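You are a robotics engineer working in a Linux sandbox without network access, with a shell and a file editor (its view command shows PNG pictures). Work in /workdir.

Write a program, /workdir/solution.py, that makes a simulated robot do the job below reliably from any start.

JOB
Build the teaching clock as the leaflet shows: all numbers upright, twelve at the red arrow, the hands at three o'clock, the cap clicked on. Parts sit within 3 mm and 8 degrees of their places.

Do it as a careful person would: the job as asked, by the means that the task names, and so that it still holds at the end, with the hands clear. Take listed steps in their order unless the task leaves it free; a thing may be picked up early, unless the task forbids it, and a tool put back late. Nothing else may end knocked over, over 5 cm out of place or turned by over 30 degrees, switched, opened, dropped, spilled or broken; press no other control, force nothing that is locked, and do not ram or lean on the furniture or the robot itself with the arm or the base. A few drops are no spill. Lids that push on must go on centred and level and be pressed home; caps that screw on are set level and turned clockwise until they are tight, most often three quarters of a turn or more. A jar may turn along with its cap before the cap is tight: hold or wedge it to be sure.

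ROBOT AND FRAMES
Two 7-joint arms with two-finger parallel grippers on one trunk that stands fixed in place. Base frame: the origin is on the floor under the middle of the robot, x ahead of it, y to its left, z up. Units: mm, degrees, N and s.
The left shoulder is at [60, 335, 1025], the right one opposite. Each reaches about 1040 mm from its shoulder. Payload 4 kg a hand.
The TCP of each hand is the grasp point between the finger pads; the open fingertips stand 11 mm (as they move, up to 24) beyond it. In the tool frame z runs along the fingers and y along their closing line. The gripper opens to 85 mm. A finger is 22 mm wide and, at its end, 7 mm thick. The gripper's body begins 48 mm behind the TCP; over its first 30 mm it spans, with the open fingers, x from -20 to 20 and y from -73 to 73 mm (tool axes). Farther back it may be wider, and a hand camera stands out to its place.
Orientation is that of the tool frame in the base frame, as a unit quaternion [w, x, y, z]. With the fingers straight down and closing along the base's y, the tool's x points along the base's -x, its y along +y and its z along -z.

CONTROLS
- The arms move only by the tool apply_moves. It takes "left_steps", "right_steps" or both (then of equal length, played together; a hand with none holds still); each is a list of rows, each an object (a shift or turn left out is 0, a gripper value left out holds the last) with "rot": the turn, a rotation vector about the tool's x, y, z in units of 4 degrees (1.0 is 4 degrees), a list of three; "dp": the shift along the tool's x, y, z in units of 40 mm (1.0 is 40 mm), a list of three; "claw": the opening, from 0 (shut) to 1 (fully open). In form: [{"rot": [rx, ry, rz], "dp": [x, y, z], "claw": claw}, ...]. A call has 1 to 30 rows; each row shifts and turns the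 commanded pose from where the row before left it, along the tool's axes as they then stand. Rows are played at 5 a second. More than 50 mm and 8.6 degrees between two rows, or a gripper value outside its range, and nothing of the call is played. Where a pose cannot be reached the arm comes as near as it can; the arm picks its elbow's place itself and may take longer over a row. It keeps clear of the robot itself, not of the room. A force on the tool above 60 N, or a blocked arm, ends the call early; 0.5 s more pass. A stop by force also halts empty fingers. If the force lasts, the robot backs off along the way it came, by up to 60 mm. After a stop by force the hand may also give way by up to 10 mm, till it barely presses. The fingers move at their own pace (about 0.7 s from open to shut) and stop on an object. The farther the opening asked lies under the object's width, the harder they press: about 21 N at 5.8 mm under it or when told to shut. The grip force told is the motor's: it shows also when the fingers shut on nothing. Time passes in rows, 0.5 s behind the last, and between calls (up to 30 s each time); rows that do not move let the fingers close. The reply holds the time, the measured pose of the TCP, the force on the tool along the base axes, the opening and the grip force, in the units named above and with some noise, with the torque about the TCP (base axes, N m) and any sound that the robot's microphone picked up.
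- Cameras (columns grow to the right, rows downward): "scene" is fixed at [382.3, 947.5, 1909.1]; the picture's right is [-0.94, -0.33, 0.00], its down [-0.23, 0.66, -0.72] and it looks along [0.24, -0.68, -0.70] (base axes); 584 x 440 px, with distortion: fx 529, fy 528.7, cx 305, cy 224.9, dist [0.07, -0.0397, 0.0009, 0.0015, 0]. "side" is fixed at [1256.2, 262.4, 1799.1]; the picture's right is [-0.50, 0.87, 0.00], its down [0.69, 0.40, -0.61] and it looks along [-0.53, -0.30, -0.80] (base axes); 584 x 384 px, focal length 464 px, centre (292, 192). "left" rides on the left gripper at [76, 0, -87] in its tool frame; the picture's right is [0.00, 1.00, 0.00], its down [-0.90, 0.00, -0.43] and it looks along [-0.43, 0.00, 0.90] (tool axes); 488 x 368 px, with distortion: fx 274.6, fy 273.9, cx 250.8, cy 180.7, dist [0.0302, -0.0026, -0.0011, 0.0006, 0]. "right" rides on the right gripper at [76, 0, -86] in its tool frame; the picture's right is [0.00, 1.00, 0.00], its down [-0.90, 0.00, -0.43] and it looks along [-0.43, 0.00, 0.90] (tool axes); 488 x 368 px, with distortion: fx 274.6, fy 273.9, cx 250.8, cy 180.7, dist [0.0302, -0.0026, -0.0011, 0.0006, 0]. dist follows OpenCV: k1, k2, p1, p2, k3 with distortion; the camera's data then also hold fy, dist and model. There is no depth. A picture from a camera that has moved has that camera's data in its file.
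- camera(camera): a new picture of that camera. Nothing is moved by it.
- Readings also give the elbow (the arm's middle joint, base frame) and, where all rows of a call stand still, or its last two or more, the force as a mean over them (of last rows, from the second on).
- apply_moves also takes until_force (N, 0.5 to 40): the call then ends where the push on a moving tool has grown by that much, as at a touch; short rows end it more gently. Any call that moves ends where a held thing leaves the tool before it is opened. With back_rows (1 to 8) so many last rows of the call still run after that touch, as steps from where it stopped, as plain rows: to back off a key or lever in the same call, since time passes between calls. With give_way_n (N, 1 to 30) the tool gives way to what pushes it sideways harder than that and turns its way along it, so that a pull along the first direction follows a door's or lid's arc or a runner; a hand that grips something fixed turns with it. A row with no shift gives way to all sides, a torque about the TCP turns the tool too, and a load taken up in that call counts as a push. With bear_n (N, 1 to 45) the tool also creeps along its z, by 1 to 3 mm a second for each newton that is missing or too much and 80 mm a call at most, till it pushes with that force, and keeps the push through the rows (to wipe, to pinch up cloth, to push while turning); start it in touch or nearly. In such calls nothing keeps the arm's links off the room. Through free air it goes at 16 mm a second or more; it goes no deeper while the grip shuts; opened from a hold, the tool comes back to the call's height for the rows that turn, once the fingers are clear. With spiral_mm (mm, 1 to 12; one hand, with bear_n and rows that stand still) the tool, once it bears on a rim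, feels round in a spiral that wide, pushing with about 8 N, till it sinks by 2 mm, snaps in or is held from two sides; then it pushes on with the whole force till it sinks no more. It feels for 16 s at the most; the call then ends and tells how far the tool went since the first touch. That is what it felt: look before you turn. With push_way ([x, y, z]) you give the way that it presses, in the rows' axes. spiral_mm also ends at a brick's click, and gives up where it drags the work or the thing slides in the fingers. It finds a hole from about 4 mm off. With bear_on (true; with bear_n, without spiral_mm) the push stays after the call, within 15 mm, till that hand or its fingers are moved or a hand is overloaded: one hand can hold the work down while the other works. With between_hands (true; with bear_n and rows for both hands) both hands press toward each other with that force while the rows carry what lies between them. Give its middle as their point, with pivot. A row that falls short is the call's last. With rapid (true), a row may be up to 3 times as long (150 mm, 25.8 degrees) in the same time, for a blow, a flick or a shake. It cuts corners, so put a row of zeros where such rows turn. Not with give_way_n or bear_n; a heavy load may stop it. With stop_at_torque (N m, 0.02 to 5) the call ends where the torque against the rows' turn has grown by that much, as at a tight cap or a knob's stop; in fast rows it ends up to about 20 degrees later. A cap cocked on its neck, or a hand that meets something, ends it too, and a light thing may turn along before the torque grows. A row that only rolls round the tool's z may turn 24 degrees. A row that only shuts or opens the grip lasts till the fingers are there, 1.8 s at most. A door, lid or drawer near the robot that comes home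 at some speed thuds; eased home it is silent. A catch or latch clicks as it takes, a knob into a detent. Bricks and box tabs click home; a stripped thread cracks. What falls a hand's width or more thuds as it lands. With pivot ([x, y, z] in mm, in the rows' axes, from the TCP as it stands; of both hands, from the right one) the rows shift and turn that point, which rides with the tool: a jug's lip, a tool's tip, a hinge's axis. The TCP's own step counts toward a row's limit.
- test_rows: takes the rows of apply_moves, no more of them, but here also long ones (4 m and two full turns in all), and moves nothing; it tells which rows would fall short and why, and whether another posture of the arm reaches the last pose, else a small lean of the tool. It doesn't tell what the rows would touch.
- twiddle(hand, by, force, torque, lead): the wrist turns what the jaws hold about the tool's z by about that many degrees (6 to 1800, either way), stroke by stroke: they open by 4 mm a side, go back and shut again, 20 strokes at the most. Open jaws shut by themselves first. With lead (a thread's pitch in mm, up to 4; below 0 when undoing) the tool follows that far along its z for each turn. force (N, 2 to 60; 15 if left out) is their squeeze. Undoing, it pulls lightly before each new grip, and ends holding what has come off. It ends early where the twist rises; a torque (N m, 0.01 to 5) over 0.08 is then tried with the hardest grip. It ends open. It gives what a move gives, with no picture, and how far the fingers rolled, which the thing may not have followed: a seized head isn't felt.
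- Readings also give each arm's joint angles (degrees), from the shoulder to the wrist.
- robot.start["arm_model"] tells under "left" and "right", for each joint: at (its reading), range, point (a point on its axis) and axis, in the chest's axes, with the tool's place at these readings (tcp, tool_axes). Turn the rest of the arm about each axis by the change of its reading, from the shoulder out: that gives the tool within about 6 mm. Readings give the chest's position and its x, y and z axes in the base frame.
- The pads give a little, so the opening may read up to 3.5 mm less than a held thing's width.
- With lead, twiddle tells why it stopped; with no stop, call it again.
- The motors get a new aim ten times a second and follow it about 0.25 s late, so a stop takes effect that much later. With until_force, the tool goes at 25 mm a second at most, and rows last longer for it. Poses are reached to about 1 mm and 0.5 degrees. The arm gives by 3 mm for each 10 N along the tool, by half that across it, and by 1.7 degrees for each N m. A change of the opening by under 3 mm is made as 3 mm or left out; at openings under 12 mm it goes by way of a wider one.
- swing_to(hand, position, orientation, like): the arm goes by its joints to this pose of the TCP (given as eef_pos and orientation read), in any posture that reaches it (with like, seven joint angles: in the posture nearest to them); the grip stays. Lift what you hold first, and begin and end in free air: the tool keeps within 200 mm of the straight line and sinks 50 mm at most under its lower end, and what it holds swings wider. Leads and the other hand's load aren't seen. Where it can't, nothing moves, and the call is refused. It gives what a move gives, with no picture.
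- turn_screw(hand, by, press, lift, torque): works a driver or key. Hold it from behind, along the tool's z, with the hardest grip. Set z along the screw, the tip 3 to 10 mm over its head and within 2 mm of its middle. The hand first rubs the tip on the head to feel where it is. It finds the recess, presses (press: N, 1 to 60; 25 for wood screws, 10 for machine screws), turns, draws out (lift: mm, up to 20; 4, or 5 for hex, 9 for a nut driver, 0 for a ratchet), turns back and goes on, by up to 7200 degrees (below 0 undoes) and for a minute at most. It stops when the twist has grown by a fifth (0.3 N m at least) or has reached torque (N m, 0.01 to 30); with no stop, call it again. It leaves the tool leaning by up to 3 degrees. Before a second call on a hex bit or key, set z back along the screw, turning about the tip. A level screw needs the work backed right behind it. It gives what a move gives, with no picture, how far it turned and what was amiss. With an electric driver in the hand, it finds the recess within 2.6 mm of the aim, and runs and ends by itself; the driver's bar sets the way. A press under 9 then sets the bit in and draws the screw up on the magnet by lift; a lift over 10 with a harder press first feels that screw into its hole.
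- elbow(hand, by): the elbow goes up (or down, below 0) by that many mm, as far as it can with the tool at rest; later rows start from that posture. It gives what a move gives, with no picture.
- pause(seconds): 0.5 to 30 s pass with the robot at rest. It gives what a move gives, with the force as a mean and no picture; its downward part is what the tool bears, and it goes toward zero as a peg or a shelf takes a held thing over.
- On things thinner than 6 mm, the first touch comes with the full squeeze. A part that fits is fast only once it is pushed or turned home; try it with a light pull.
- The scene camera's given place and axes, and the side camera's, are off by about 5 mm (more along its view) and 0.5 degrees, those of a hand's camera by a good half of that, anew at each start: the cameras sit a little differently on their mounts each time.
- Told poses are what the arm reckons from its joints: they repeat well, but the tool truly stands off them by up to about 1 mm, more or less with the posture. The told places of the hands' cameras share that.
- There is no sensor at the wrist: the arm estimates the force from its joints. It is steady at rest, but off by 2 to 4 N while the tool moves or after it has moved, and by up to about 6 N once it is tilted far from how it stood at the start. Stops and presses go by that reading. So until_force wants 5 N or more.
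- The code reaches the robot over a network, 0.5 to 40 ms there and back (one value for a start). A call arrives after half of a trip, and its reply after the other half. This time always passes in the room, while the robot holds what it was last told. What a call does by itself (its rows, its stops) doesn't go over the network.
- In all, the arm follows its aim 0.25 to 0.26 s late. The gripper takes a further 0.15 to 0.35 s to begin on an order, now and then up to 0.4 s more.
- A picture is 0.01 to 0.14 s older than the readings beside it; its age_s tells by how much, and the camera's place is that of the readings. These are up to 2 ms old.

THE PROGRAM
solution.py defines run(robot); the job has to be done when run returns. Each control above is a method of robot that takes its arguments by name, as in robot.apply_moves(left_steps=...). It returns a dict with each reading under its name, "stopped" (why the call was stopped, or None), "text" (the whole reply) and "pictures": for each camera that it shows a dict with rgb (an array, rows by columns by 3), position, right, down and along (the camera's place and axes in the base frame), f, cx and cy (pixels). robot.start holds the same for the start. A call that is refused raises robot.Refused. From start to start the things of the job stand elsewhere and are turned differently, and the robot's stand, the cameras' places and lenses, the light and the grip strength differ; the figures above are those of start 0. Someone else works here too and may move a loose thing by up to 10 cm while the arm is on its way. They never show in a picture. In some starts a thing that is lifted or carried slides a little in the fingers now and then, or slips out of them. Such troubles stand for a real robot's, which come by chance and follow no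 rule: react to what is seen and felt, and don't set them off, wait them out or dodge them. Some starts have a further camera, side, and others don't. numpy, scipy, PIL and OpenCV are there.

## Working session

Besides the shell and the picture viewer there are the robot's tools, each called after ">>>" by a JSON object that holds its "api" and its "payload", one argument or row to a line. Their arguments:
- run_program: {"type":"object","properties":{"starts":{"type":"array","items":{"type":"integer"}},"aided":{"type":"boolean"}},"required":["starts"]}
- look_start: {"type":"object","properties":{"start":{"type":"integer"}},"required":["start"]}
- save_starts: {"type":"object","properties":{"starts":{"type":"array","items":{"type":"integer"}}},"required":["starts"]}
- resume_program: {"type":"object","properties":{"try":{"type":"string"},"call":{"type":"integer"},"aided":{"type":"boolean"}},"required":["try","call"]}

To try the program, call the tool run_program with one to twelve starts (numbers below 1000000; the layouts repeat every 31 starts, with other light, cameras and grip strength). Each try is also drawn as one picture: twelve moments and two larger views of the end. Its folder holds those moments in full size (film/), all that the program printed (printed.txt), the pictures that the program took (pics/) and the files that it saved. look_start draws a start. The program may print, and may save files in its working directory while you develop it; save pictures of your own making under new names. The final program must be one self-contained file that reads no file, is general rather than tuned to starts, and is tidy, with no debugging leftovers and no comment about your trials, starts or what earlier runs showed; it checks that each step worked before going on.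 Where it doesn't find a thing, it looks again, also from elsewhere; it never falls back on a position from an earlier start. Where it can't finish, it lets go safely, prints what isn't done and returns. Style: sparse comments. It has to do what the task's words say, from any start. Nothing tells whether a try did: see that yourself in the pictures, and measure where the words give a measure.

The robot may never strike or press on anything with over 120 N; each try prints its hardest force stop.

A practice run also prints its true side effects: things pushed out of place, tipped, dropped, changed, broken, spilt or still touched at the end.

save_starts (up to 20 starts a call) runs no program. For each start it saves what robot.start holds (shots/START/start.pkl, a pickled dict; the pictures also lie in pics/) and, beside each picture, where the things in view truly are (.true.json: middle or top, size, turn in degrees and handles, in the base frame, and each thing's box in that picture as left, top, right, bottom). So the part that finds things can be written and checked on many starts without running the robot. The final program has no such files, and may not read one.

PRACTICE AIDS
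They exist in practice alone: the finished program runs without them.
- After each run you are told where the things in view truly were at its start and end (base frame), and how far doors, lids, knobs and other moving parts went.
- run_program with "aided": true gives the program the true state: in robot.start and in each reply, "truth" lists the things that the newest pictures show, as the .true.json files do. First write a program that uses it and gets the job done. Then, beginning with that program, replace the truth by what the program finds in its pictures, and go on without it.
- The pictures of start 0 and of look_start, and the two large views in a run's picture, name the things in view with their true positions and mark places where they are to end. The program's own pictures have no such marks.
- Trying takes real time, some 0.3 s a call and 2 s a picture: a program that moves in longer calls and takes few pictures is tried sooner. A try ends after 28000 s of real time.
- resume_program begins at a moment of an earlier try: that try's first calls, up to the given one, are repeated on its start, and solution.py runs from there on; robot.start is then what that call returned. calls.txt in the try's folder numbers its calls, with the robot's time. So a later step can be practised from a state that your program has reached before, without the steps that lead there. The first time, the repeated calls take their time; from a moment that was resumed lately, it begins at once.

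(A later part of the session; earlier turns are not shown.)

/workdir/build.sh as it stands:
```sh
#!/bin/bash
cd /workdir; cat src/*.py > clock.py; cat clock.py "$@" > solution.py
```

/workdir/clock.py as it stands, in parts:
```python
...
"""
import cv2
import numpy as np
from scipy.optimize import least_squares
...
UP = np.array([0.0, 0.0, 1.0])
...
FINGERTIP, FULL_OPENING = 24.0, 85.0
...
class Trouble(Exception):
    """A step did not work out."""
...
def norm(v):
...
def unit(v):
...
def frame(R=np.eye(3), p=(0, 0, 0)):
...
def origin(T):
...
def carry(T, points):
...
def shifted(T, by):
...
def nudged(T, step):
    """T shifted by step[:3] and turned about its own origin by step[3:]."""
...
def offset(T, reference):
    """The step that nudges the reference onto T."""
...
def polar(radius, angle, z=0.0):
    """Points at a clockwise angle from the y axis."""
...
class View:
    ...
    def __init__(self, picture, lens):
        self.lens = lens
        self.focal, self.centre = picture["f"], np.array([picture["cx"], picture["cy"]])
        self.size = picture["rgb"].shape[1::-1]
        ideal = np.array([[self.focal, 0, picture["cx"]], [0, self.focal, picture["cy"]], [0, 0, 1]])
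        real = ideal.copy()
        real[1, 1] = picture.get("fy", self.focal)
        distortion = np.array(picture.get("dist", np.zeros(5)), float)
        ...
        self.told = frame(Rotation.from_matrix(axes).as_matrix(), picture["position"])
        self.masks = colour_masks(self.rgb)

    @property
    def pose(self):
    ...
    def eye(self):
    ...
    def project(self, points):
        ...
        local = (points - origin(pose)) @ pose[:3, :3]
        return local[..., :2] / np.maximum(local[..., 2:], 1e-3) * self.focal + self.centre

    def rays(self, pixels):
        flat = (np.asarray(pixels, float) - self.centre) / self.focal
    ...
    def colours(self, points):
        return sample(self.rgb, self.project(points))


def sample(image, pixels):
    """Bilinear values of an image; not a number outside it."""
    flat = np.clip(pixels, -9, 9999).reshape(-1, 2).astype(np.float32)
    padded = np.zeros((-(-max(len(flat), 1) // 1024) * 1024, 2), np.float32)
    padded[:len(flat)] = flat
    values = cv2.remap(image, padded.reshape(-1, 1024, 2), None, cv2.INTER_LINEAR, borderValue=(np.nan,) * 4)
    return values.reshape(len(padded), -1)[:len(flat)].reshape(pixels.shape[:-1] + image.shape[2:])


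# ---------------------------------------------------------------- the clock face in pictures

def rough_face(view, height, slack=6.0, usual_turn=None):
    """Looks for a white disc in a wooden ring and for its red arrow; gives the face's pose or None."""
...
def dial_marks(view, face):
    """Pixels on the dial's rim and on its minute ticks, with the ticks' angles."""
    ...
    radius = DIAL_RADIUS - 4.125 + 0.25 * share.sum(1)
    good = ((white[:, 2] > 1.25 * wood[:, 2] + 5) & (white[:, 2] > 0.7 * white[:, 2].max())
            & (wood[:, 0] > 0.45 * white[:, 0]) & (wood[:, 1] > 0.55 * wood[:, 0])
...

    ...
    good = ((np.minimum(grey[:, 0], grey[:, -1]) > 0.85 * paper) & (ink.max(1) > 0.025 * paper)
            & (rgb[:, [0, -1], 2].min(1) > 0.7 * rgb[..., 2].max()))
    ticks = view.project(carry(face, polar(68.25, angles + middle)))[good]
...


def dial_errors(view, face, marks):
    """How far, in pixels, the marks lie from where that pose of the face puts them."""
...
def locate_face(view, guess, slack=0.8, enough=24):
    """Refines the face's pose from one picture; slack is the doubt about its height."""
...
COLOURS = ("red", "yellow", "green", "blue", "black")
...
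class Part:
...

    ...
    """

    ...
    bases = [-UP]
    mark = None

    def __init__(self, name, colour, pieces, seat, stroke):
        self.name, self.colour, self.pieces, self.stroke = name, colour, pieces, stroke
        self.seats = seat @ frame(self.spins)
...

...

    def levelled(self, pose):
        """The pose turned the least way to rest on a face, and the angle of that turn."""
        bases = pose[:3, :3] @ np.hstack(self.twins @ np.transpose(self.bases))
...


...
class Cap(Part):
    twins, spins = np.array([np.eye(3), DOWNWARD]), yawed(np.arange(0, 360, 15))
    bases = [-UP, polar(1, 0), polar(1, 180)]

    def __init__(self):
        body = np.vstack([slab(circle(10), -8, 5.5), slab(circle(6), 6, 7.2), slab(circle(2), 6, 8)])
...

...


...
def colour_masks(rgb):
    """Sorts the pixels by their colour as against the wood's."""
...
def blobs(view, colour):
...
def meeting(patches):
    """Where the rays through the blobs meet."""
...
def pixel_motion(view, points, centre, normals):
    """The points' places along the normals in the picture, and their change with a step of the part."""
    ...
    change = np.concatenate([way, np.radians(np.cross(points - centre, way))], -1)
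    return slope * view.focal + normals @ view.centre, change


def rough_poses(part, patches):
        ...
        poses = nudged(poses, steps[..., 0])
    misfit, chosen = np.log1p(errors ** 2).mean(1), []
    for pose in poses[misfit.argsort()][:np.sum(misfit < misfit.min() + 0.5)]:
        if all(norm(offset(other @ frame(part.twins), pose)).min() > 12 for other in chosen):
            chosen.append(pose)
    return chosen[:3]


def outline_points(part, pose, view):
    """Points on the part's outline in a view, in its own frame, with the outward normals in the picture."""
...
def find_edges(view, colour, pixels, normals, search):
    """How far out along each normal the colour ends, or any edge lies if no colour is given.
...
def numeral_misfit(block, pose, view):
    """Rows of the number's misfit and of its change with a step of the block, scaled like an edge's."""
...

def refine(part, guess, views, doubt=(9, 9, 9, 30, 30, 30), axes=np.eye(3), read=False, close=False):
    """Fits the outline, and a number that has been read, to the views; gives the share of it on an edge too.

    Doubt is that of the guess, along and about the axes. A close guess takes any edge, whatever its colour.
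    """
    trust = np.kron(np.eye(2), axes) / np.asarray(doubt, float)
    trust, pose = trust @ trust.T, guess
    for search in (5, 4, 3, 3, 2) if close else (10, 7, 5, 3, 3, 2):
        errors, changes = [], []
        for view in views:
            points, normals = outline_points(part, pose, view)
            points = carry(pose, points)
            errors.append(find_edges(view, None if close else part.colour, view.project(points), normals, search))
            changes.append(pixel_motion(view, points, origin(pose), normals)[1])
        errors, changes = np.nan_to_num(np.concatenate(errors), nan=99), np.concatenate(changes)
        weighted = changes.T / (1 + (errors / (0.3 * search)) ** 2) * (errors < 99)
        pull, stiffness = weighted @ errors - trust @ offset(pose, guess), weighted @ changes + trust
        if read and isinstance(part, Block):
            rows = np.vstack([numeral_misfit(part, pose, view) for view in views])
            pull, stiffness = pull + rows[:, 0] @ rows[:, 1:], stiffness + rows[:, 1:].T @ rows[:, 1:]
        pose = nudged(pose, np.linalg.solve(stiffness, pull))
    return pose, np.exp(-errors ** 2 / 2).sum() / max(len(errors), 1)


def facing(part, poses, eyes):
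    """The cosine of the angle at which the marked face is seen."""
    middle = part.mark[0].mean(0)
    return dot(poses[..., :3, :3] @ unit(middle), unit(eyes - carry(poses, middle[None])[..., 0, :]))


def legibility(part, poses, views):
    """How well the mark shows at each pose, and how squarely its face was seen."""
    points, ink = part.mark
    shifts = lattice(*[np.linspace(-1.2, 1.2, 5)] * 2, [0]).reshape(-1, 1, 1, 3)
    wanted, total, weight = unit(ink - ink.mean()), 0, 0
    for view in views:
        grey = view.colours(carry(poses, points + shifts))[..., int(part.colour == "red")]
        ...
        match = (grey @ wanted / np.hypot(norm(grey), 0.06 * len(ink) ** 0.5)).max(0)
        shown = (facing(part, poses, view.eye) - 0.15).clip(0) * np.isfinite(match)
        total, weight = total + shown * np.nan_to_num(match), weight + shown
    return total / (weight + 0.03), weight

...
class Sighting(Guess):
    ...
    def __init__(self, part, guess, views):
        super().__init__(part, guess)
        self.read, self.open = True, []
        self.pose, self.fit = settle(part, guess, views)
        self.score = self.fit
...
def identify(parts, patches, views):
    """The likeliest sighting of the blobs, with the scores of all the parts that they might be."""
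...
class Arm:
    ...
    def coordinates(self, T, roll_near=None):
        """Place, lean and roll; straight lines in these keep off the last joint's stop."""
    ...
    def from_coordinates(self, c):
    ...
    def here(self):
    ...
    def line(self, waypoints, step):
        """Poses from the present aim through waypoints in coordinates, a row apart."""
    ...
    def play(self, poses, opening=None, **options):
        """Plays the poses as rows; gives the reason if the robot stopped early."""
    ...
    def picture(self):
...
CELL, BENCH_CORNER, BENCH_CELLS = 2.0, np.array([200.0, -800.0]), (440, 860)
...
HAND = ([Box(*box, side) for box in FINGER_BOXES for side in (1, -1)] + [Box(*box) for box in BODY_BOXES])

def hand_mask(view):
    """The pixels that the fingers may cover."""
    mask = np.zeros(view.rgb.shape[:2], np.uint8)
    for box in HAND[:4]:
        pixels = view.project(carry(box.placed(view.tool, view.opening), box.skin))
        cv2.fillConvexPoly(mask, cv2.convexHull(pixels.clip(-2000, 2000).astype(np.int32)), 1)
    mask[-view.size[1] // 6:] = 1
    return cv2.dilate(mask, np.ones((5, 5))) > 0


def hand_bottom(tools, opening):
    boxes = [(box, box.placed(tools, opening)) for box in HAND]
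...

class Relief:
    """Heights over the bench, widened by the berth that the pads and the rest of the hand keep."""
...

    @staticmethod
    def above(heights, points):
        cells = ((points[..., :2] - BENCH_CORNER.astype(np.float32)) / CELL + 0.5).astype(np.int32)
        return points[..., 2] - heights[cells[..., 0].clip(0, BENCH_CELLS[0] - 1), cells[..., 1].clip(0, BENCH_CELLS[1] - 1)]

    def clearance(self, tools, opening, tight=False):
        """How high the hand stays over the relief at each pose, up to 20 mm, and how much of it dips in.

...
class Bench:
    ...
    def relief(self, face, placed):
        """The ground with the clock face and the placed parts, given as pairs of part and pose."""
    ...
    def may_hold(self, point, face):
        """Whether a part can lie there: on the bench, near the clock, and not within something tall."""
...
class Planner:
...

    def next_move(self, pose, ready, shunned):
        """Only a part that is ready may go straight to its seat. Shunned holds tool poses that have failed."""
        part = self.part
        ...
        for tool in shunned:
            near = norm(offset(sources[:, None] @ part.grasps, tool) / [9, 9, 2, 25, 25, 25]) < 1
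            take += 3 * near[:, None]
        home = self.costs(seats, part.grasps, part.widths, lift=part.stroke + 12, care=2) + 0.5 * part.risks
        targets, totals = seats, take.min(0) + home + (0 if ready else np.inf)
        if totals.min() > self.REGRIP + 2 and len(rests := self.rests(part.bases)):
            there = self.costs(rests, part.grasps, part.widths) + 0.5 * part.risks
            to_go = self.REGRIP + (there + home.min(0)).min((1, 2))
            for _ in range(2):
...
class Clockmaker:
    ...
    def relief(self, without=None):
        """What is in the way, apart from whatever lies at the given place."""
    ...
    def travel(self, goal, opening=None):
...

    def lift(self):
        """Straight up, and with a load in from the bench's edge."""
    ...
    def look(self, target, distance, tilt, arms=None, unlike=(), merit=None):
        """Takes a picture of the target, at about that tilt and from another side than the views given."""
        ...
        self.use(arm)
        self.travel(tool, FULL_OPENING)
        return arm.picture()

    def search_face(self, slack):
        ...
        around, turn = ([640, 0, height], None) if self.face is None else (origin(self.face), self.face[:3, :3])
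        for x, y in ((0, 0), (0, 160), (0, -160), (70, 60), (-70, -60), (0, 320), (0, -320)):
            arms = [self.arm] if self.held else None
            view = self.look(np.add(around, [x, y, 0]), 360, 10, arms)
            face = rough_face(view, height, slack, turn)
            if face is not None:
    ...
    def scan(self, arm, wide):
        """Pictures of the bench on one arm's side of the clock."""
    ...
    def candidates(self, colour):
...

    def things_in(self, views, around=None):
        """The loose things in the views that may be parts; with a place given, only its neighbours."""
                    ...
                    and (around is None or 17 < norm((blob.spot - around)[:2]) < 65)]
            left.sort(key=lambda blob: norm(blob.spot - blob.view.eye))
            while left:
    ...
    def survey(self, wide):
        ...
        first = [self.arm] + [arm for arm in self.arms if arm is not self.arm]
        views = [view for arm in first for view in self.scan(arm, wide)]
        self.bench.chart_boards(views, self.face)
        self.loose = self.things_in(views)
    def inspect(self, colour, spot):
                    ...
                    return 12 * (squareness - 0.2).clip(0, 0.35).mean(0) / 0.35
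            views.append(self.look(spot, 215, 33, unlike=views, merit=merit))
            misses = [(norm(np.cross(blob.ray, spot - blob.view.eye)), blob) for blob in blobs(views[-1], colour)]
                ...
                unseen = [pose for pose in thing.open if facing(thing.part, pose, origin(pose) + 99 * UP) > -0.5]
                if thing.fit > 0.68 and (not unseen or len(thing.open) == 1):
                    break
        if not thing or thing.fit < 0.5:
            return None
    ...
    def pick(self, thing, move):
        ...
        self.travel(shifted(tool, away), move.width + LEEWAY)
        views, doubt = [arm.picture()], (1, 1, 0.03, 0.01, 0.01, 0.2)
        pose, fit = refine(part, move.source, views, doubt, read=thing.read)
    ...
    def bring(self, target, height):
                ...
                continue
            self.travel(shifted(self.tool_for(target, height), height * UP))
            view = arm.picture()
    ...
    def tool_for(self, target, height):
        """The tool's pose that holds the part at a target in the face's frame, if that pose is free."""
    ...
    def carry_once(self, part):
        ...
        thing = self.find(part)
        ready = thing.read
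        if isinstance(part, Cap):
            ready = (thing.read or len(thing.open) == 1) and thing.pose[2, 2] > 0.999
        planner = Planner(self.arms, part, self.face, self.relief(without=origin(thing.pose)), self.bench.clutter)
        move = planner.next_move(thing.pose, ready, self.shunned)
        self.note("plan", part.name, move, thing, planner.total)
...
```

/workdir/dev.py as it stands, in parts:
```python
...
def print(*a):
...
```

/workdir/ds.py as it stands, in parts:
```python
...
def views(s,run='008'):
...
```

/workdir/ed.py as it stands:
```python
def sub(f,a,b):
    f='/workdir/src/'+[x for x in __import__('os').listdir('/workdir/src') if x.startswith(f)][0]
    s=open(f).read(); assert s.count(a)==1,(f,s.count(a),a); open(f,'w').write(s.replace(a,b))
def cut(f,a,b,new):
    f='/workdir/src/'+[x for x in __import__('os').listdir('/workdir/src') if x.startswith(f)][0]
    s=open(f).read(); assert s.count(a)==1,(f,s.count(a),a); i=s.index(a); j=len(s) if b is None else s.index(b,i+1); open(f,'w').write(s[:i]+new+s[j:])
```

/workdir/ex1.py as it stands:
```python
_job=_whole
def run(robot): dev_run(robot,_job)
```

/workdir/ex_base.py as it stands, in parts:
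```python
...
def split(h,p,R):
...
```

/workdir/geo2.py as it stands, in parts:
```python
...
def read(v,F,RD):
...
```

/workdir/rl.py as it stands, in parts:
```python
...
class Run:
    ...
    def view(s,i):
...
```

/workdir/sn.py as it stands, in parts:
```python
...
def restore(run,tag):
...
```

View /workdir/tmp/a.png

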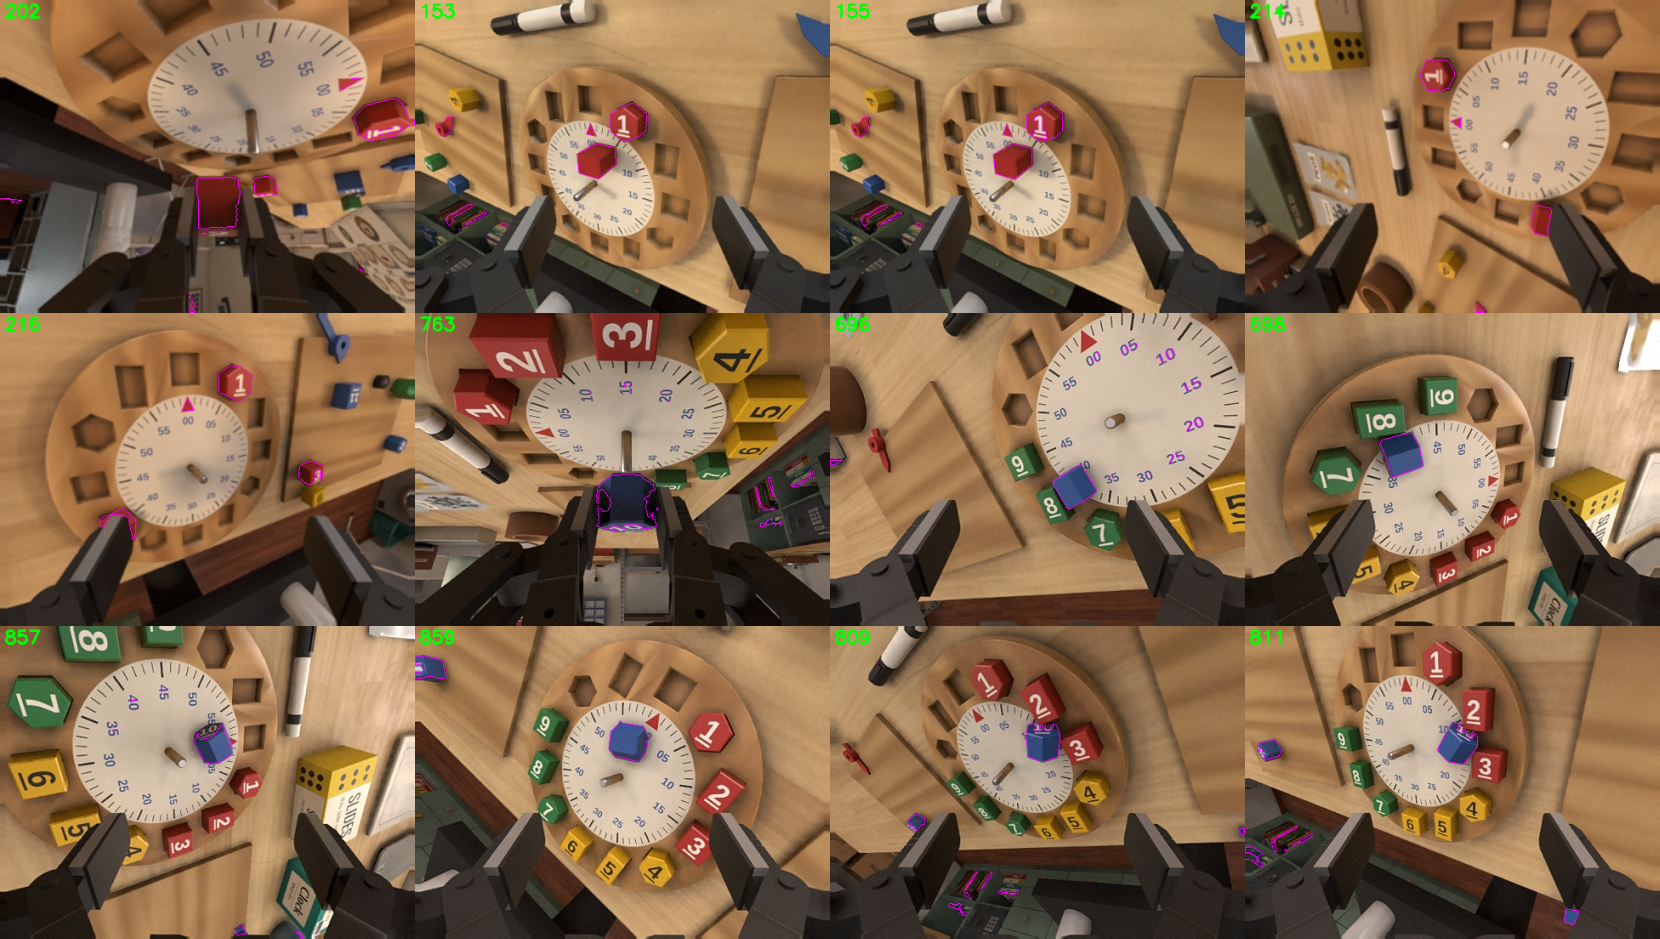

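```bash
cd /workdir && cat > t38.py <<'E'
from rl import *
import sn
for run,i,tag in (('016_start42',202,'block 2'),('016_start60',763,'block 10')):
    R=Run(run); v=R.view(i); c=sn.restore(run,tag); f=c.face
    m=C.dial_marks(v,f); e=C.dial_errors(v,f,m); print(run,len(m[0]),len(m[1]),(abs(e)<0.8).sum(),np.median(abs(e)))
    g=C.locate_face(v,f,0.3,enough=10); print(None if g is None else C.offset(g,f), C.rough_face(v,f[2,3],0.3,f[:3,:3]) is None)
    if g is not None: m=C.dial_marks(v,g); e=C.dial_errors(v,g,m); print(len(m[0]),len(m[1]),(abs(e)<0.8).sum())
for run,a,b,tag,col,spot in (('016_start42',143,156,'block 2','red',[711.4,37.1,887.1]),('016_start60',848,860,'block 10','blue',[727.4,70.2,886.4]),('016_start60',800,812,'block 10','blue',[702.4,-17.3,885.7]),('016_start60',179,189,'block 4','yellow',[693,188,860.5])):
    R=Run(run); c=sn.restore(run,tag); views=[]; patches=[]; spot=np.array(spot); print(run,b)
    for i in [i for i in R.cams if a<=i<b][-5:]:
        v=R.view(i); views.append(v)
        ms=[(C.norm(np.cross(x.ray,spot-v.eye)),x) for x in C.blobs(v,col)]
        miss,blob=min(ms,key=lambda p:p[0],default=(99,None))
        if miss<(15 if len(patches)>1 else 28): patches.append(blob); spot=C.meeting(patches)
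        s=f' {i} {v.side} eye {(v.eye-spot).round()} miss {miss:.0f} {spot.round()} {c.bench.may_hold(spot,c.face)}'
        if len(patches)>1:
            t=C.identify(c.candidates(col),patches,views); s+=f' {t.part.name} fit {t.fit:.2f} sc {t.score:.2f} read {t.read} open {len(t.open)} '+str({p.name[6:]:round(x,2) for p,x in t.scores.items()})
        print(s)
E
python3 t38.py
```

```text
016_start42 42 5 24 0.7327917267488225
None True
016_start60 38 0 6 2.3377147057564724
None True
016_start42 156
 144 right eye [-124.   83.  197.] miss 15 [737.  19. 870.] True
 146 right eye [ -77. -129.  166.] miss 19 [750.  15. 864.] True block 2 fit 0.45 sc 0.45 read False open 4 {'2': np.float64(0.45), '3': np.float64(0.41), 'and': np.float64(0.33)}
 149 left eye [ 66. 101. 167.] miss 13 [748.  11. 869.] True block 3 fit 0.40 sc 0.40 read False open 12 {'2': np.float64(0.37), '3': np.float64(0.4), 'and': np.float64(0.22)}
 153 right eye [ 66. -97. 182.] miss 2 [748.  11. 870.] True block 3 fit 0.38 sc 0.40 read False open 12 {'2': np.float64(0.34), '3': np.float64(0.4), 'and': np.float64(0.24)}
 155 right eye [ 66. -96. 182.] miss 1 [748.  11. 870.] True block 3 fit 0.38 sc 0.38 read False open 8 {'2': np.float64(0.29), '3': np.float64(0.38), 'and': np.float64(0.19)}
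016_start60 860
 850 left eye [-34. 152. 194.] miss 12 [727.  43. 870.] True
 852 left eye [-96. -80. 167.] miss 20 [723.  57. 886.] True block 10 fit 0.56 sc 0.56 read False open 6 {'10': np.float64(0.56), '11': np.float64(0.55), '12': np.float64(0.55), ' hand': np.float64(0.18)}
 855 right eye [  51. -120.  166.] miss 4 [724.  56. 884.] True block 10 fit 0.48 sc 0.48 read False open 6 {'10': np.float64(0.48), '11': np.float64(0.43), '12': np.float64(0.4), ' hand': np.float64(0.15)}
 857 right eye [-95.  60. 179.] miss 1 [724.  56. 884.] True block 11 fit 0.43 sc 0.43 read False open 2 {'10': np.float64(0.35), '11': np.float64(0.43), '12': np.float64(0.38), ' hand': np.float64(0.19)}
 859 right eye [ 53. -69. 192.] miss 1 [724.  56. 884.] True block 11 fit 0.42 sc 0.42 read False open 2 {'10': np.float64(0.38), '11': np.float64(0.42), '12': np.float64(0.39), ' hand': np.float64(0.13)}
016_start60 812
 802 left eye [ 72. 103. 200.] miss 1 [697. -24. 870.] True
 804 left eye [-107.  -75.  168.] miss 19 [704. -16. 887.] True block 10 fit 0.79 sc 0.79 read False open 12 {'10': np.float64(0.79), '11': np.float64(0.59), '12': np.float64(0.55), ' hand': np.float64(0.3)}
 806 left eye [-97. 122. 155.] miss 1 [704. -15. 887.] True block 10 fit 0.75 sc 0.75 read False open 6 {'10': np.float64(0.75), '11': np.float64(0.5), '12': np.float64(0.54), ' hand': np.float64(0.21)}
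 809 right eye [  52. -120.  165.] miss 1 [704. -15. 886.] True block 10 fit 0.49 sc 0.49 read False open 6 {'10': np.float64(0.49), '11': np.float64(0.38), '12': np.float64(0.47), ' hand': np.float64(0.17)}
 811 right eye [ 61. -96. 179.] miss 1 [704. -15. 887.] True block 10 fit 0.47 sc 0.47 read False open 6 {'10': np.float64(0.47), '11': np.float64(0.35), '12': np.float64(0.46), ' hand': np.float64(0.17)}
016_start60 189
 180 left eye [ 63.  94. 177.] miss 3 [695. 189. 870.] True
 182 left eye [ -37. -127.  179.] miss 3 [693. 189. 869.] True block 4 fit 0.73 sc 0.73 read False open 6 {'4': np.float64(0.73), '5': np.float64(0.51), '6': np.float64(0.45)}
 184 left eye [-65. 132. 164.] miss 3 [693. 190. 867.] True block 4 fit 0.66 sc 0.66 read False open 6 {'4': np.float64(0.66), '5': np.float64(0.48), '6': np.float64(0.48)}
 186 left eye [ -70. -133.  162.] miss 3 [693. 191. 868.] True block 5 fit 0.45 sc 0.45 read False open 2 {'4': np.float64(0.42), '5': np.float64(0.45), '6': np.float64(0.44)}
 188 left eye [-159.    0.  155.] miss 2 [692. 190. 868.] True block 5 fit 0.44 sc 0.44 read False open 2 {'4': np.float64(0.4), '5': np.float64(0.44), '6': np.float64(0.41)}
```

```bash
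cd /workdir && for s in 33 36 39 40 41 42 45 47 52 53 56 60; do echo "$s $(grep calib runs/016_start$s/dev.txt | cut -d' ' -f4- | tr '\n' ' ' | tr -s ' ')"; done; cat > t39.py <<'E'
import glob,re,numpy as np
np.set_printoptions(precision=1,suppress=True,linewidth=200)
import sys
for f in sorted(glob.glob(f'runs/{sys.argv[1]}*/dev.txt')):
    d={'left':[],'right':[]}; h={'left':[],'right':[]}; side=None; first=False; ins=[]
    for l in open(f):
        if 'PLAN' in l: side='left' if ' left ' in l else 'right'; first=True
        v=lambda: np.array(re.findall(r'-?\d+\.?\d*',l[l.rindex('['):])[:3],float)
        if ' hover ' in l: d[side].append(v())
        if ' held ' in l and first: h[side].append(v()); first=False
        if ' insert ' in l: ins.append(v()[2])
    print(f.split('/')[1][4:],*[f'{s[0]} hover {np.median(d[s],0)[:2]} held {np.median(h[s],0)}' for s in d],'blocked',sum(z>3.5 for z in ins),'/',len(ins))
E
python3 t39.py 016
```

```text
33 left [635.3 -0. 870.8 -0. -0. -90.1] [ 1.9 1.8 3.4 -0.1 0. 0. ] right [635.3 0.2 871. -0. -0. -90.2] [-0.3 -0.6 -3.4 0.1 -0. -0. ] 
36 left [618.7 111.8 870.2 -0. -0. -92.5] [ 2.3 -0.1 -0. -0.1 0.1 -0. ] right [618.9 111.5 870.3 -0. -0. -92. ] [ 1.2 -2.5 -2.5 -0. 0.1 0. ] 
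39 left [614.2 91.6 871.1 -0. -0. -90.8] [-0.6 3.2 0.4 -0.1 0.2 0. ] right [614.6 91.6 870.9 -0. -0. -90.4] [-0.1 1.1 3.4 -0.2 0.2 0.1] 
40 left [627. 49.2 870.8 0. 0. -1.1] [-0.5 3.1 3.1 -0. -0.1 -0.1] right [627.5 49.5 870.5 0. 0. -0.6] [ 0.4 -0.8 -5.6 0. 0.1 0.1] 
41 left [629.2 51.5 870.9 -0. -0. -91.9] [-0.8 1. 5. -0.1 0.2 0.1] right [630.1 53.4 871.7 -0. -0. -91.4] [-0.5 1.1 -0. -0.2 0.2 0.1] 
42 left [670.8 55.9 870.8 -0. -0. -90.6] [-2.3 -4.1 8. 0.1 -0. -0. ] right [670.3 55.1 871.2 -0. -0. -90.5] [-2.5 -2.8 -2.6 0.2 -0.2 -0.1] 
45 left [635.1 100.9 870.7 -0. -0. -90.1] [ 0.6 -0.5 6.9 0. 0.1 0. ] right [635.2 99.8 870.9 0. 0. -89.9] [ 3. -3.4 2.1 0. 0.2 0. ] 
47 left [624.2 141.4 870.3 0. 0. -89.4] [ 0.9 1.4 0.9 -0.2 0. 0. ] right [624.9 140.7 870.7 0. 0. -89.4] [-1.9 0.1 4.4 -0.2 0. -0. ] 
52 left [635.4 150.3 871.9 -0. -0. -90. ] [-1.1 3. 3.1 0. -0.1 0. ] right [634.8 149.7 871.2 0. 0. -90. ] [-1.8 -1.8 5.8 0.3 0. -0. ] 
53 left [634.4 50.8 869.6 0. 0. -89.9] [-2.1 1.3 3.8 0.1 0. 0. ] right [634.7 51. 871.1 -0. -0. -90.1] [-2.7 1. -1.9 0.2 -0.1 -0.1] 
56 left [635.7 -1. 870.8 -0. -0. -90.5] [ 1.2 -0.4 0.6 0.1 -0. -0.1] right [636.1 0.7 870.9 -0. -0. -90.1] [-0.8 0.6 -5.1 -0. -0. -0. ] 
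60 left [685. 51.6 870.9 0. 0. -90. ] [ 1. -1.5 -5.2 0.1 0.2 0. ] right [686.4 50.4 870.9 -0. -0. -90. ] [ 0.7 2. 2.8 0.2 -0. 0. ] 
start33 l hover [-0.2 -0.2] held [ 0.1 -0.1  0.2] r hover [-0.1  0.2] held [-0.1 -0.3  0.3] blocked 3 / 15
start36 l hover [0.2 0. ] held [-0.1  0.   0.3] r hover [-0.3 -0.2] held [ 0.1 -0.2  0.2] blocked 0 / 14
start39 l hover [0.  0.1] held [-0.1  0.   0.3] r hover [ 0.2 -0.2] held [0.1 0.6 0.1] blocked 0 / 14
start40 l hover [-0.2 -0.3] held [ 0.  -0.1 -0.2] r hover [0.1 0.2] held [-0.1  0.   0.3] blocked 3 / 16
start41 l hover [-0.4 -0.6] held [ 0.2  0.3 -0.2] r hover [0.7 0.2] held [ 0.1  0.  -0.2] blocked 2 / 15
start42 l hover [-0.1 -0.2] held [0.  0.  0.1] r hover [-0.1  0.1] held [0.1 0.  0.1] blocked 0 / 15
start45 l hover [0.2 0. ] held [ 0.2 -0.2  0.2] r hover [ 0.  -0.9] held [-0.1  0.3 -0.1] blocked 1 / 15
start47 l hover [0.1 0.4] held [ 0.1 -0.3 -0.2] r hover [-0.1 -2.2] held [ 0.   0.2 -0.1] blocked 1 / 15
start52 l hover [0.6 0. ] held [0.2 0.2 0.1] r hover [ 0.4 -0.3] held [0.1 0.3 1.2] blocked 0 / 15
start53 l hover [ 0.  -0.2] held [ 0.  -0.1  0.2] r hover [-0.2  0.2] held [ 0.3 -0.5  0.5] blocked 2 / 15
start56 l hover [-0.4 -0.1] held [ 0.1 -0.2 -0.3] r hover [0.1 0.3] held [-0.1 -0.2 -0.1] blocked 2 / 15
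start60 l hover [ 0.  -0.2] held [0.  0.1 0.2] r hover [-0.1 -0.4] held [ 0.2 -0.2  0.3] blocked 4 / 16
```

```bash
cd /workdir && python3 - <<'E'
from ed import *
sub('a_',"import cv2\n","from copy import copy\n\nimport cv2\n")
# views
sub('b_',"""        self.masks = colour_masks(self.rgb)
""","""        self.masks = colour_masks(self.rgb)
        self.drift, self.heights, self.taken = np.zeros(2), None, {}
""")
sub('b_',"""    \"\"\"A picture with its distortion taken out.\"\"\"""","""    \"\"\"A picture with its distortion taken out.

    Heights are those of what may hide a part, and taken tells by colour which pixels show mounted parts.
    \"\"\"""")
sub('b_',"* self.focal + self.centre\n\n    def rays","* self.focal + self.centre + self.drift\n\n    def rays")
sub('b_',"""        return sample(self.rgb, self.project(points))
""","""        return sample(self.rgb, self.project(points))

    def cover(self, bodies, margin):
        \"\"\"The pixels on which convex bodies fall, or within the margin of them.\"\"\"
        mask = np.zeros(self.rgb.shape[:2], np.uint8)
        for body in bodies:
            cv2.fillConvexPoly(mask, cv2.convexHull(self.project(body).clip(-2000, 2000).round().astype(np.int32)), 1)
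        return cv2.dilate(mask, cv2.getStructuringElement(cv2.MORPH_ELLIPSE, (2 * margin + 1,) * 2)) > 0

    def obscured(self, points):
        if self.heights is None:
            return np.zeros(points.shape[:-1], bool)
        sight = points[..., None, :] + unit(self.eye - points)[..., None, :] * np.arange(4, 50, 4)[:, None]
        return above(self.heights, sight).min(-1) < -1.5
""")
cut('g_',"def hand_mask(view):","def hand_bottom(","""def hand_mask(view):
    \"\"\"The pixels that the fingers may cover.\"\"\"
    mask = view.cover([carry(box.placed(view.tool, view.opening), box.skin) for box in HAND[:4]], 2)
    mask[-view.size[1] // 6:] = True
    return mask


""")
cut('g_',"    @staticmethod\n    def above","    def clearance(","")
sub('g_',"class Relief:","""def above(heights, points):
    cells = ((points[..., :2] - BENCH_CORNER.astype(np.float32)) / CELL + 0.5).astype(np.int32)
    return points[..., 2] - heights[cells[..., 0].clip(0, BENCH_CELLS[0] - 1), cells[..., 1].clip(0, BENCH_CELLS[1] - 1)]


class Relief:""")
import re,os
for f in os.listdir('src'):
    s=open('src/'+f).read()
    s=re.sub(r'(self\.relief|relief|Relief|self)\.above\(','above(',s); open('src/'+f,'w').write(s)
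# dial marks
sub('c_',"(white[:, 2] > 0.7 * white[:, 2].max())","(white[:, 2] > 0.62 * np.percentile(white[:, 2], 90))")
sub('c_',"(rgb[:, [0, -1], 2].min(1) > 0.7 * rgb[..., 2].max()))","(rgb[:, [0, -1], 2].min(1) > 0.65 * np.percentile(rgb[..., 2], 90)))")
# refine with drift and hidden points
sub('e_',"return slope * view.focal + normals @ view.centre, change","return slope * view.focal + normals @ (view.centre + view.drift), change")
cut('e_',"def refine(","def facing(","""def refine(part, guess, views, doubt=(9, 9, 9, 30, 30, 30), axes=np.eye(3), read=False, close=False):
    \"\"\"Fits the outline, and a number that has been read, to the views; gives the share of it on an edge too.

    Doubt is that of the guess, along and about the axes. A close guess takes any edge, whatever its colour.
    Several views may drift a little against each other, as the arms' readings are not exact.
    \"\"\"
    trust = np.kron(np.eye(2), axes) / np.asarray(doubt, float)
    trust, pose = trust @ trust.T, guess
    for search in (5, 4, 3, 3, 2) if close else (10, 7, 5, 3, 3, 2):
        pull, stiffness, edges, merits = -trust @ offset(pose, guess), trust, [], []
        for view in views:
            points, normals = outline_points(part, pose, view)
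            points = carry(pose, points)
            pixels = view.project(points)
            errors = find_edges(view, None if close else part.colour, pixels, normals, search)
            unseen = view.obscured(points)
            if part.colour in view.taken:
                unseen |= sample(view.taken[part.colour], pixels) > 0
            found, errors = np.isfinite(errors) & ~unseen, np.nan_to_num(errors)
            weights = found / (1 + (errors / (0.3 * search)) ** 2)
            changes = pixel_motion(view, points, origin(pose), normals)[1]
            pull, stiffness = pull + changes.T * weights @ errors, stiffness + changes.T * weights @ changes
            if read and isinstance(part, Block):
                rows = numeral_misfit(part, pose, view)
                pull, stiffness = pull + rows[:, 0] @ rows[:, 1:], stiffness + rows[:, 1:].T @ rows[:, 1:]
            edges.append((view, normals, weights, errors, changes))
            merits += list(found * np.exp(-errors ** 2 / 2) + 0.5 * unseen)
        step = np.linalg.solve(stiffness, pull)
        pose = nudged(pose, step)
        for view, normals, weights, errors, changes in edges if len(views) > 1 else []:
            left_over = normals.T * weights @ (errors - changes @ step) - 5 * view.drift
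            view.drift = view.drift + np.linalg.solve(normals.T * weights @ normals + 5 * np.eye(2), left_over)
    return pose, sum(merits) / max(len(merits), 1)


""")
sub('e_',"""        shown = (facing(part, poses, view.eye) - 0.15).clip(0) * np.isfinite(match)
""","""        free = view.obscured(carry(poses, points[::5])).mean(-1) < 0.15
        shown = (facing(part, poses, view.eye) - 0.15).clip(0) * np.isfinite(match) * free
""")
sub('e_',"""        self.read, self.open = True, []
""","""        self.read, self.open, views = True, [], [copy(view) for view in views]
""")
sub('e_',"""    return chosen[:3]
""","""    resting = frame(turns[:18], meeting(patches))[[0, *range(1, 18, 3)]] if isinstance(part, Cap) else []
    return [*chosen[:3], *resting]
""")
sub('e_',"if all(norm(offset(other @ frame(part.twins), pose)).min() > 12 for other in chosen):","if all(norm(offset(other @ alike, pose)).min() > 12 for other in chosen):")
sub('e_',"    misfit, chosen = np.log1p(errors ** 2).mean(1), []\n","    misfit, chosen = np.log1p(errors ** 2).mean(1), []\n    alike = frame(part.twins[:, None] @ part.spins).reshape(-1, 4, 4)\n")
# parts
sub('d_',"""    mark = None

""","""    mark = None
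    least_fit, good_fit = 0.5, 0.68

""")
sub('d_',"""    def levelled(self, pose):
        \"\"\"The pose turned""","""    def may_go_home(self, poses):
        return np.full(poses.shape[:-2], True)

    def levelled(self, pose):
        \"\"\"The pose turned""")
sub('d_',"""    bases = [-UP, polar(1, 0), polar(1, 180)]
""","""    bases = [-UP, polar(1, 0), polar(1, 180)]
    least_fit, good_fit = 0.66, 0.84
""")
sub('d_',"""    def levelled(self, pose):
        axis""","""    def may_go_home(self, poses):
        return poses[..., 2, 2] > 0.999

    def levelled(self, pose):
        axis""")
# planner
sub('h_',"""    def next_move(self, pose, ready, shunned):
        \"\"\"Only a part that is ready may go straight to its seat. Shunned holds tool poses that have failed.\"\"\"""","""    def next_move(self, pose, known, shunned):
        \"\"\"Only a part whose mark is known may go straight to its seat. Shunned holds tool poses tried before.\"\"\"""")
sub('h_',"""            near = norm(offset(sources[:, None] @ part.grasps, tool) / [9, 9, 2, 25, 25, 25]) < 1
            take += 3 * near[:, None]
""","""            tools = sources[:, None] @ part.grasps
            near = norm(offset(tools, tool) / [9, 9, 2, 25, 25, 25]) < 1
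            akin = (norm(origin(tools - tool)) < 40) & (abs(tools[..., :3, 1] @ tool[:3, 1]) > 0.95)
            take += (2 * near + 1.5 * akin)[:, None]
""")
sub('h_',"take.min(0) + home + (0 if ready else np.inf)","take.min(0) + home + (0 if known and part.may_go_home(pose) else np.inf)")
sub('h_',"to_go = self.REGRIP + (there + home.min(0)).min((1, 2))","to_go = np.where(part.may_go_home(rests), self.REGRIP + (there + home.min(0)).min((1, 2)), np.inf)")
# job
sub('i_',"""        ready = thing.read
        if isinstance(part, Cap):
            ready = (thing.read or len(thing.open) == 1) and thing.pose[2, 2] > 0.999
""","""        known = thing.read or isinstance(part, Cap) and len(thing.open) == 1
""")
sub('i_',"planner.next_move(thing.pose, ready, self.shunned)","planner.next_move(thing.pose, known, self.shunned)")
sub('i_',"        self.travel(tool, FULL_OPENING)\n        return arm.picture()","        self.travel(tool, None if self.held else FULL_OPENING)\n        return arm.picture()")
sub('i_',"""        for x, y in ((0, 0), (0, 160), (0, -160), (70, 60), (-70, -60), (0, 320), (0, -320)):
            arms = [self.arm] if self.held else None
            view = self.look(np.add(around, [x, y, 0]), 360, 10, arms)
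""","""        places = [(0, 0), (0, 0), (0, 160), (0, -160), (70, 60), (-70, -60), (0, 320), (0, -320)]
        for attempt, (x, y) in list(enumerate(places))[0 if self.held else 1:]:
            view = self.look(np.add(around, [x, y, 0]), 360 if attempt else 225, 10, [self.arm] if self.held else None)
""")
cut('i_',"    def things_in(self","            left.sort(","""    def screen(self, view):
        \"\"\"Takes the mounted parts out of the view's colours, and tells it what may hide a loose part.\"\"\"
        placed = [(part, self.face @ seat) for part, seat in self.mounted.items()]
        for colour in COLOURS:
            taken = view.cover([carry(pose, piece) for part, pose in placed if part.colour == colour
                                for piece in part.pieces], 4)
            view.masks[colour] &= ~taken
            view.taken[colour] = taken.astype(np.float32)
        view.heights = self.bench.relief(self.face, placed).exact
        return view

    def things_in(self, views, around=None):
        \"\"\"The loose things in the views that may be parts; with a place given, only its neighbours.\"\"\"
        things, views = [], [self.screen(view) for view in views]
        for colour in filter(self.candidates, COLOURS):
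            left = [blob for view in views for blob in blobs(view, colour) if self.bench.may_hold(blob.spot, self.face)
                    and (around is None or 17 < norm((blob.spot - around)[:2]) < 65)]
""")
sub('i_',"views.append(self.look(spot, 215, 33, unlike=views, merit=merit))","views.append(self.screen(self.look(spot, 215, 33, unlike=views, merit=merit)))")
sub('i_',"if thing.fit > 0.68 and (not","if thing.fit > thing.part.good_fit and (not")
sub('i_',"if not thing or thing.fit < 0.5:","if not thing or thing.fit < thing.part.least_fit:")
sub('i_',"        views, doubt = [arm.picture()], (1, 1, 0.03, 0.01, 0.01, 0.2)","        views, doubt = [self.screen(arm.picture())], (1, 1, 0.03, 0.01, 0.01, 0.2)")
sub('i_',"""        views = [view for arm in first for view in self.scan(arm, wide)]
""","""        views = [self.arm.picture()] + [view for arm in first for view in self.scan(arm, wide)]
""")
sub('i_',"self.travel(shifted(self.tool_for(target, height), height * UP))","self.skim(shifted(self.tool_for(target, height), height * UP))")
sub('i_',"    def lift(self):","""    def skim(self, goal):
        \"\"\"Takes the load across the clock to the goal, no higher than need be.\"\"\"
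        arm, (part, grip), relief = self.arm, self.held, Relief(self.relief().wide)
        way = np.linspace(arm.here, arm.coordinates(goal, arm.here[5]), 15)
        way[:, 2] = goal[2, 3]
        tools = arm.from_coordinates(way)
        gaps = np.minimum(relief.clearance(tools, arm.opening)[0],
                          above(relief.narrow, carry(tools @ grip, part.points)).min(1))
        end, lifts = way[-1].copy(), (6 - gaps).clip(0)
        way[:, 2] += (lifts - 6 * abs(np.subtract.outer(np.arange(15), np.arange(15)))).max(1)
        way[:, 2] = np.maximum(way[:, 2], arm.aim[2, 3] - 8 * np.arange(15))
        if stopped := arm.play(arm.line([*way, end], 18)):
            raise Trouble(stopped)

    def lift(self):""")
E
./build.sh && sed -i 's/v=R.view(i); views.append(v)/v=c.screen(R.view(i)); views.append(v)/; s/round(x,2)/round(float(x),2)/' t38.py && python3 t38.py && python3 t35.py
```

```text
016_start42 56 57 47 0.9468766768705333
[-0.1 -0.3 -0.9  0.   0.  -0.1] False
57 57 110
016_start60 39 37 14 2.3377147057564724
[ 0.7 -0.2  1.7  0.   0.   0.1] False
51 49 97
016_start42 156
 144 right eye [-109.   72.  197.] miss 1 [721.  30. 870.] True
 146 right eye [ -40. -150.  142.] miss 19 [713.  36. 888.] True block 2 fit 0.75 sc 0.88 read False open 2 {'2': 0.88, '3': 0.46, 'and': 0.38}
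 149 left eye [102.  75. 149.] miss 1 [712.  37. 888.] True block 2 fit 0.76 sc 0.91 read False open 2 {'2': 0.91, '3': 0.49, 'and': 0.36}
 153 right eye [ 102. -123.  163.] miss 2 [712.  37. 889.] True block 2 fit 0.81 sc 0.96 read False open 2 {'2': 0.96, '3': 0.48, 'and': 0.33}
 155 right eye [ 102. -122.  163.] miss 1 [712.  37. 889.] True block 2 fit 0.85 sc 0.99 read False open 2 {'2': 0.99, '3': 0.52, 'and': 0.35}
016_start60 860
 850 left eye [-34. 152. 194.] miss 12 [727.  43. 870.] True
 852 left eye [-96. -80. 167.] miss 20 [723.  57. 886.] True block 10 fit 0.86 sc 1.10 read True open 0 {'10': 1.1, '11': 0.54, '12': 0.58, ' hand': 0.33}
 855 right eye [  51. -120.  166.] miss 4 [724.  56. 884.] True block 10 fit 0.80 sc 1.03 read True open 0 {'10': 1.03, '11': 0.48, '12': 0.52, ' hand': 0.34}
 857 right eye [-95.  60. 179.] miss 1 [724.  56. 884.] True block 10 fit 0.78 sc 1.01 read True open 0 {'10': 1.01, '11': 0.45, '12': 0.47, ' hand': 0.39}
 859 right eye [ 53. -69. 192.] miss 1 [724.  56. 884.] True block 10 fit 0.80 sc 1.03 read True open 0 {'10': 1.03, '11': 0.44, '12': 0.48, ' hand': 0.31}
016_start60 812
 802 left eye [ 72. 103. 200.] miss 1 [697. -24. 870.] True
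 804 left eye [-107.  -75.  168.] miss 19 [704. -16. 887.] True block 10 fit 0.80 sc 0.80 read False open 12 {'10': 0.8, '11': 0.56, '12': 0.57, ' hand': 0.45}
 806 left eye [-97. 122. 155.] miss 1 [704. -15. 887.] True block 10 fit 0.76 sc 0.76 read False open 6 {'10': 0.76, '11': 0.49, '12': 0.52, ' hand': 0.38}
 809 right eye [  52. -120.  165.] miss 1 [704. -15. 886.] True block 10 fit 0.74 sc 0.54 read False open 0 {'10': 0.54, '11': 0.43, '12': 0.48, ' hand': 0.42}
 811 right eye [ 61. -96. 179.] miss 1 [704. -15. 887.] True block 10 fit 0.73 sc 0.53 read False open 0 {'10': 0.53, '11': 0.42, '12': 0.49, ' hand': 0.4}
016_start60 189
 180 left eye [ 63.  94. 177.] miss 3 [695. 189. 870.] True
 182 left eye [ -37. -127.  179.] miss 3 [693. 189. 869.] True block 4 fit 0.84 sc 0.84 read False open 12 {'4': 0.84, '5': 0.6, '6': 0.56}
 184 left eye [-65. 132. 164.] miss 3 [693. 190. 867.] True block 4 fit 0.81 sc 0.81 read False open 6 {'4': 0.81, '5': 0.58, '6': 0.49}
 186 left eye [ -70. -133.  162.] miss 3 [693. 191. 868.] True block 4 fit 0.79 sc 0.79 read False open 6 {'4': 0.79, '5': 0.57, '6': 0.48}
 188 left eye [-159.    0.  155.] miss 2 [692. 190. 868.] True block 4 fit 0.72 sc 0.72 read False open 6 {'4': 0.72, '5': 0.59, '6': 0.46}
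016_start36 [818, 820] 0.9826775069937792 [603.16 154.86 880.35] [-1.    0.04  0.  ]
016_start40 [559, 561] 1.003311604369415 [635.27 -10.5  879.77] [-0.84 -0.54 -0.  ]
016_start60 [1260, 1262] 0.9894681429383758 [642.98  32.75 881.64] [0.03 1.   0.  ]
015_start29 [1029, 1031] 0.9542638138389897 [642.21  67.74 881.08] [ 0.86 -0.51  0.  ]
```

```bash
cd /workdir && ./build.sh dev.py ex1.py && python3 -c "import solution"; rm -rf runs/015_*/pics runs/013_*/pics
```

```text
(no output)
```

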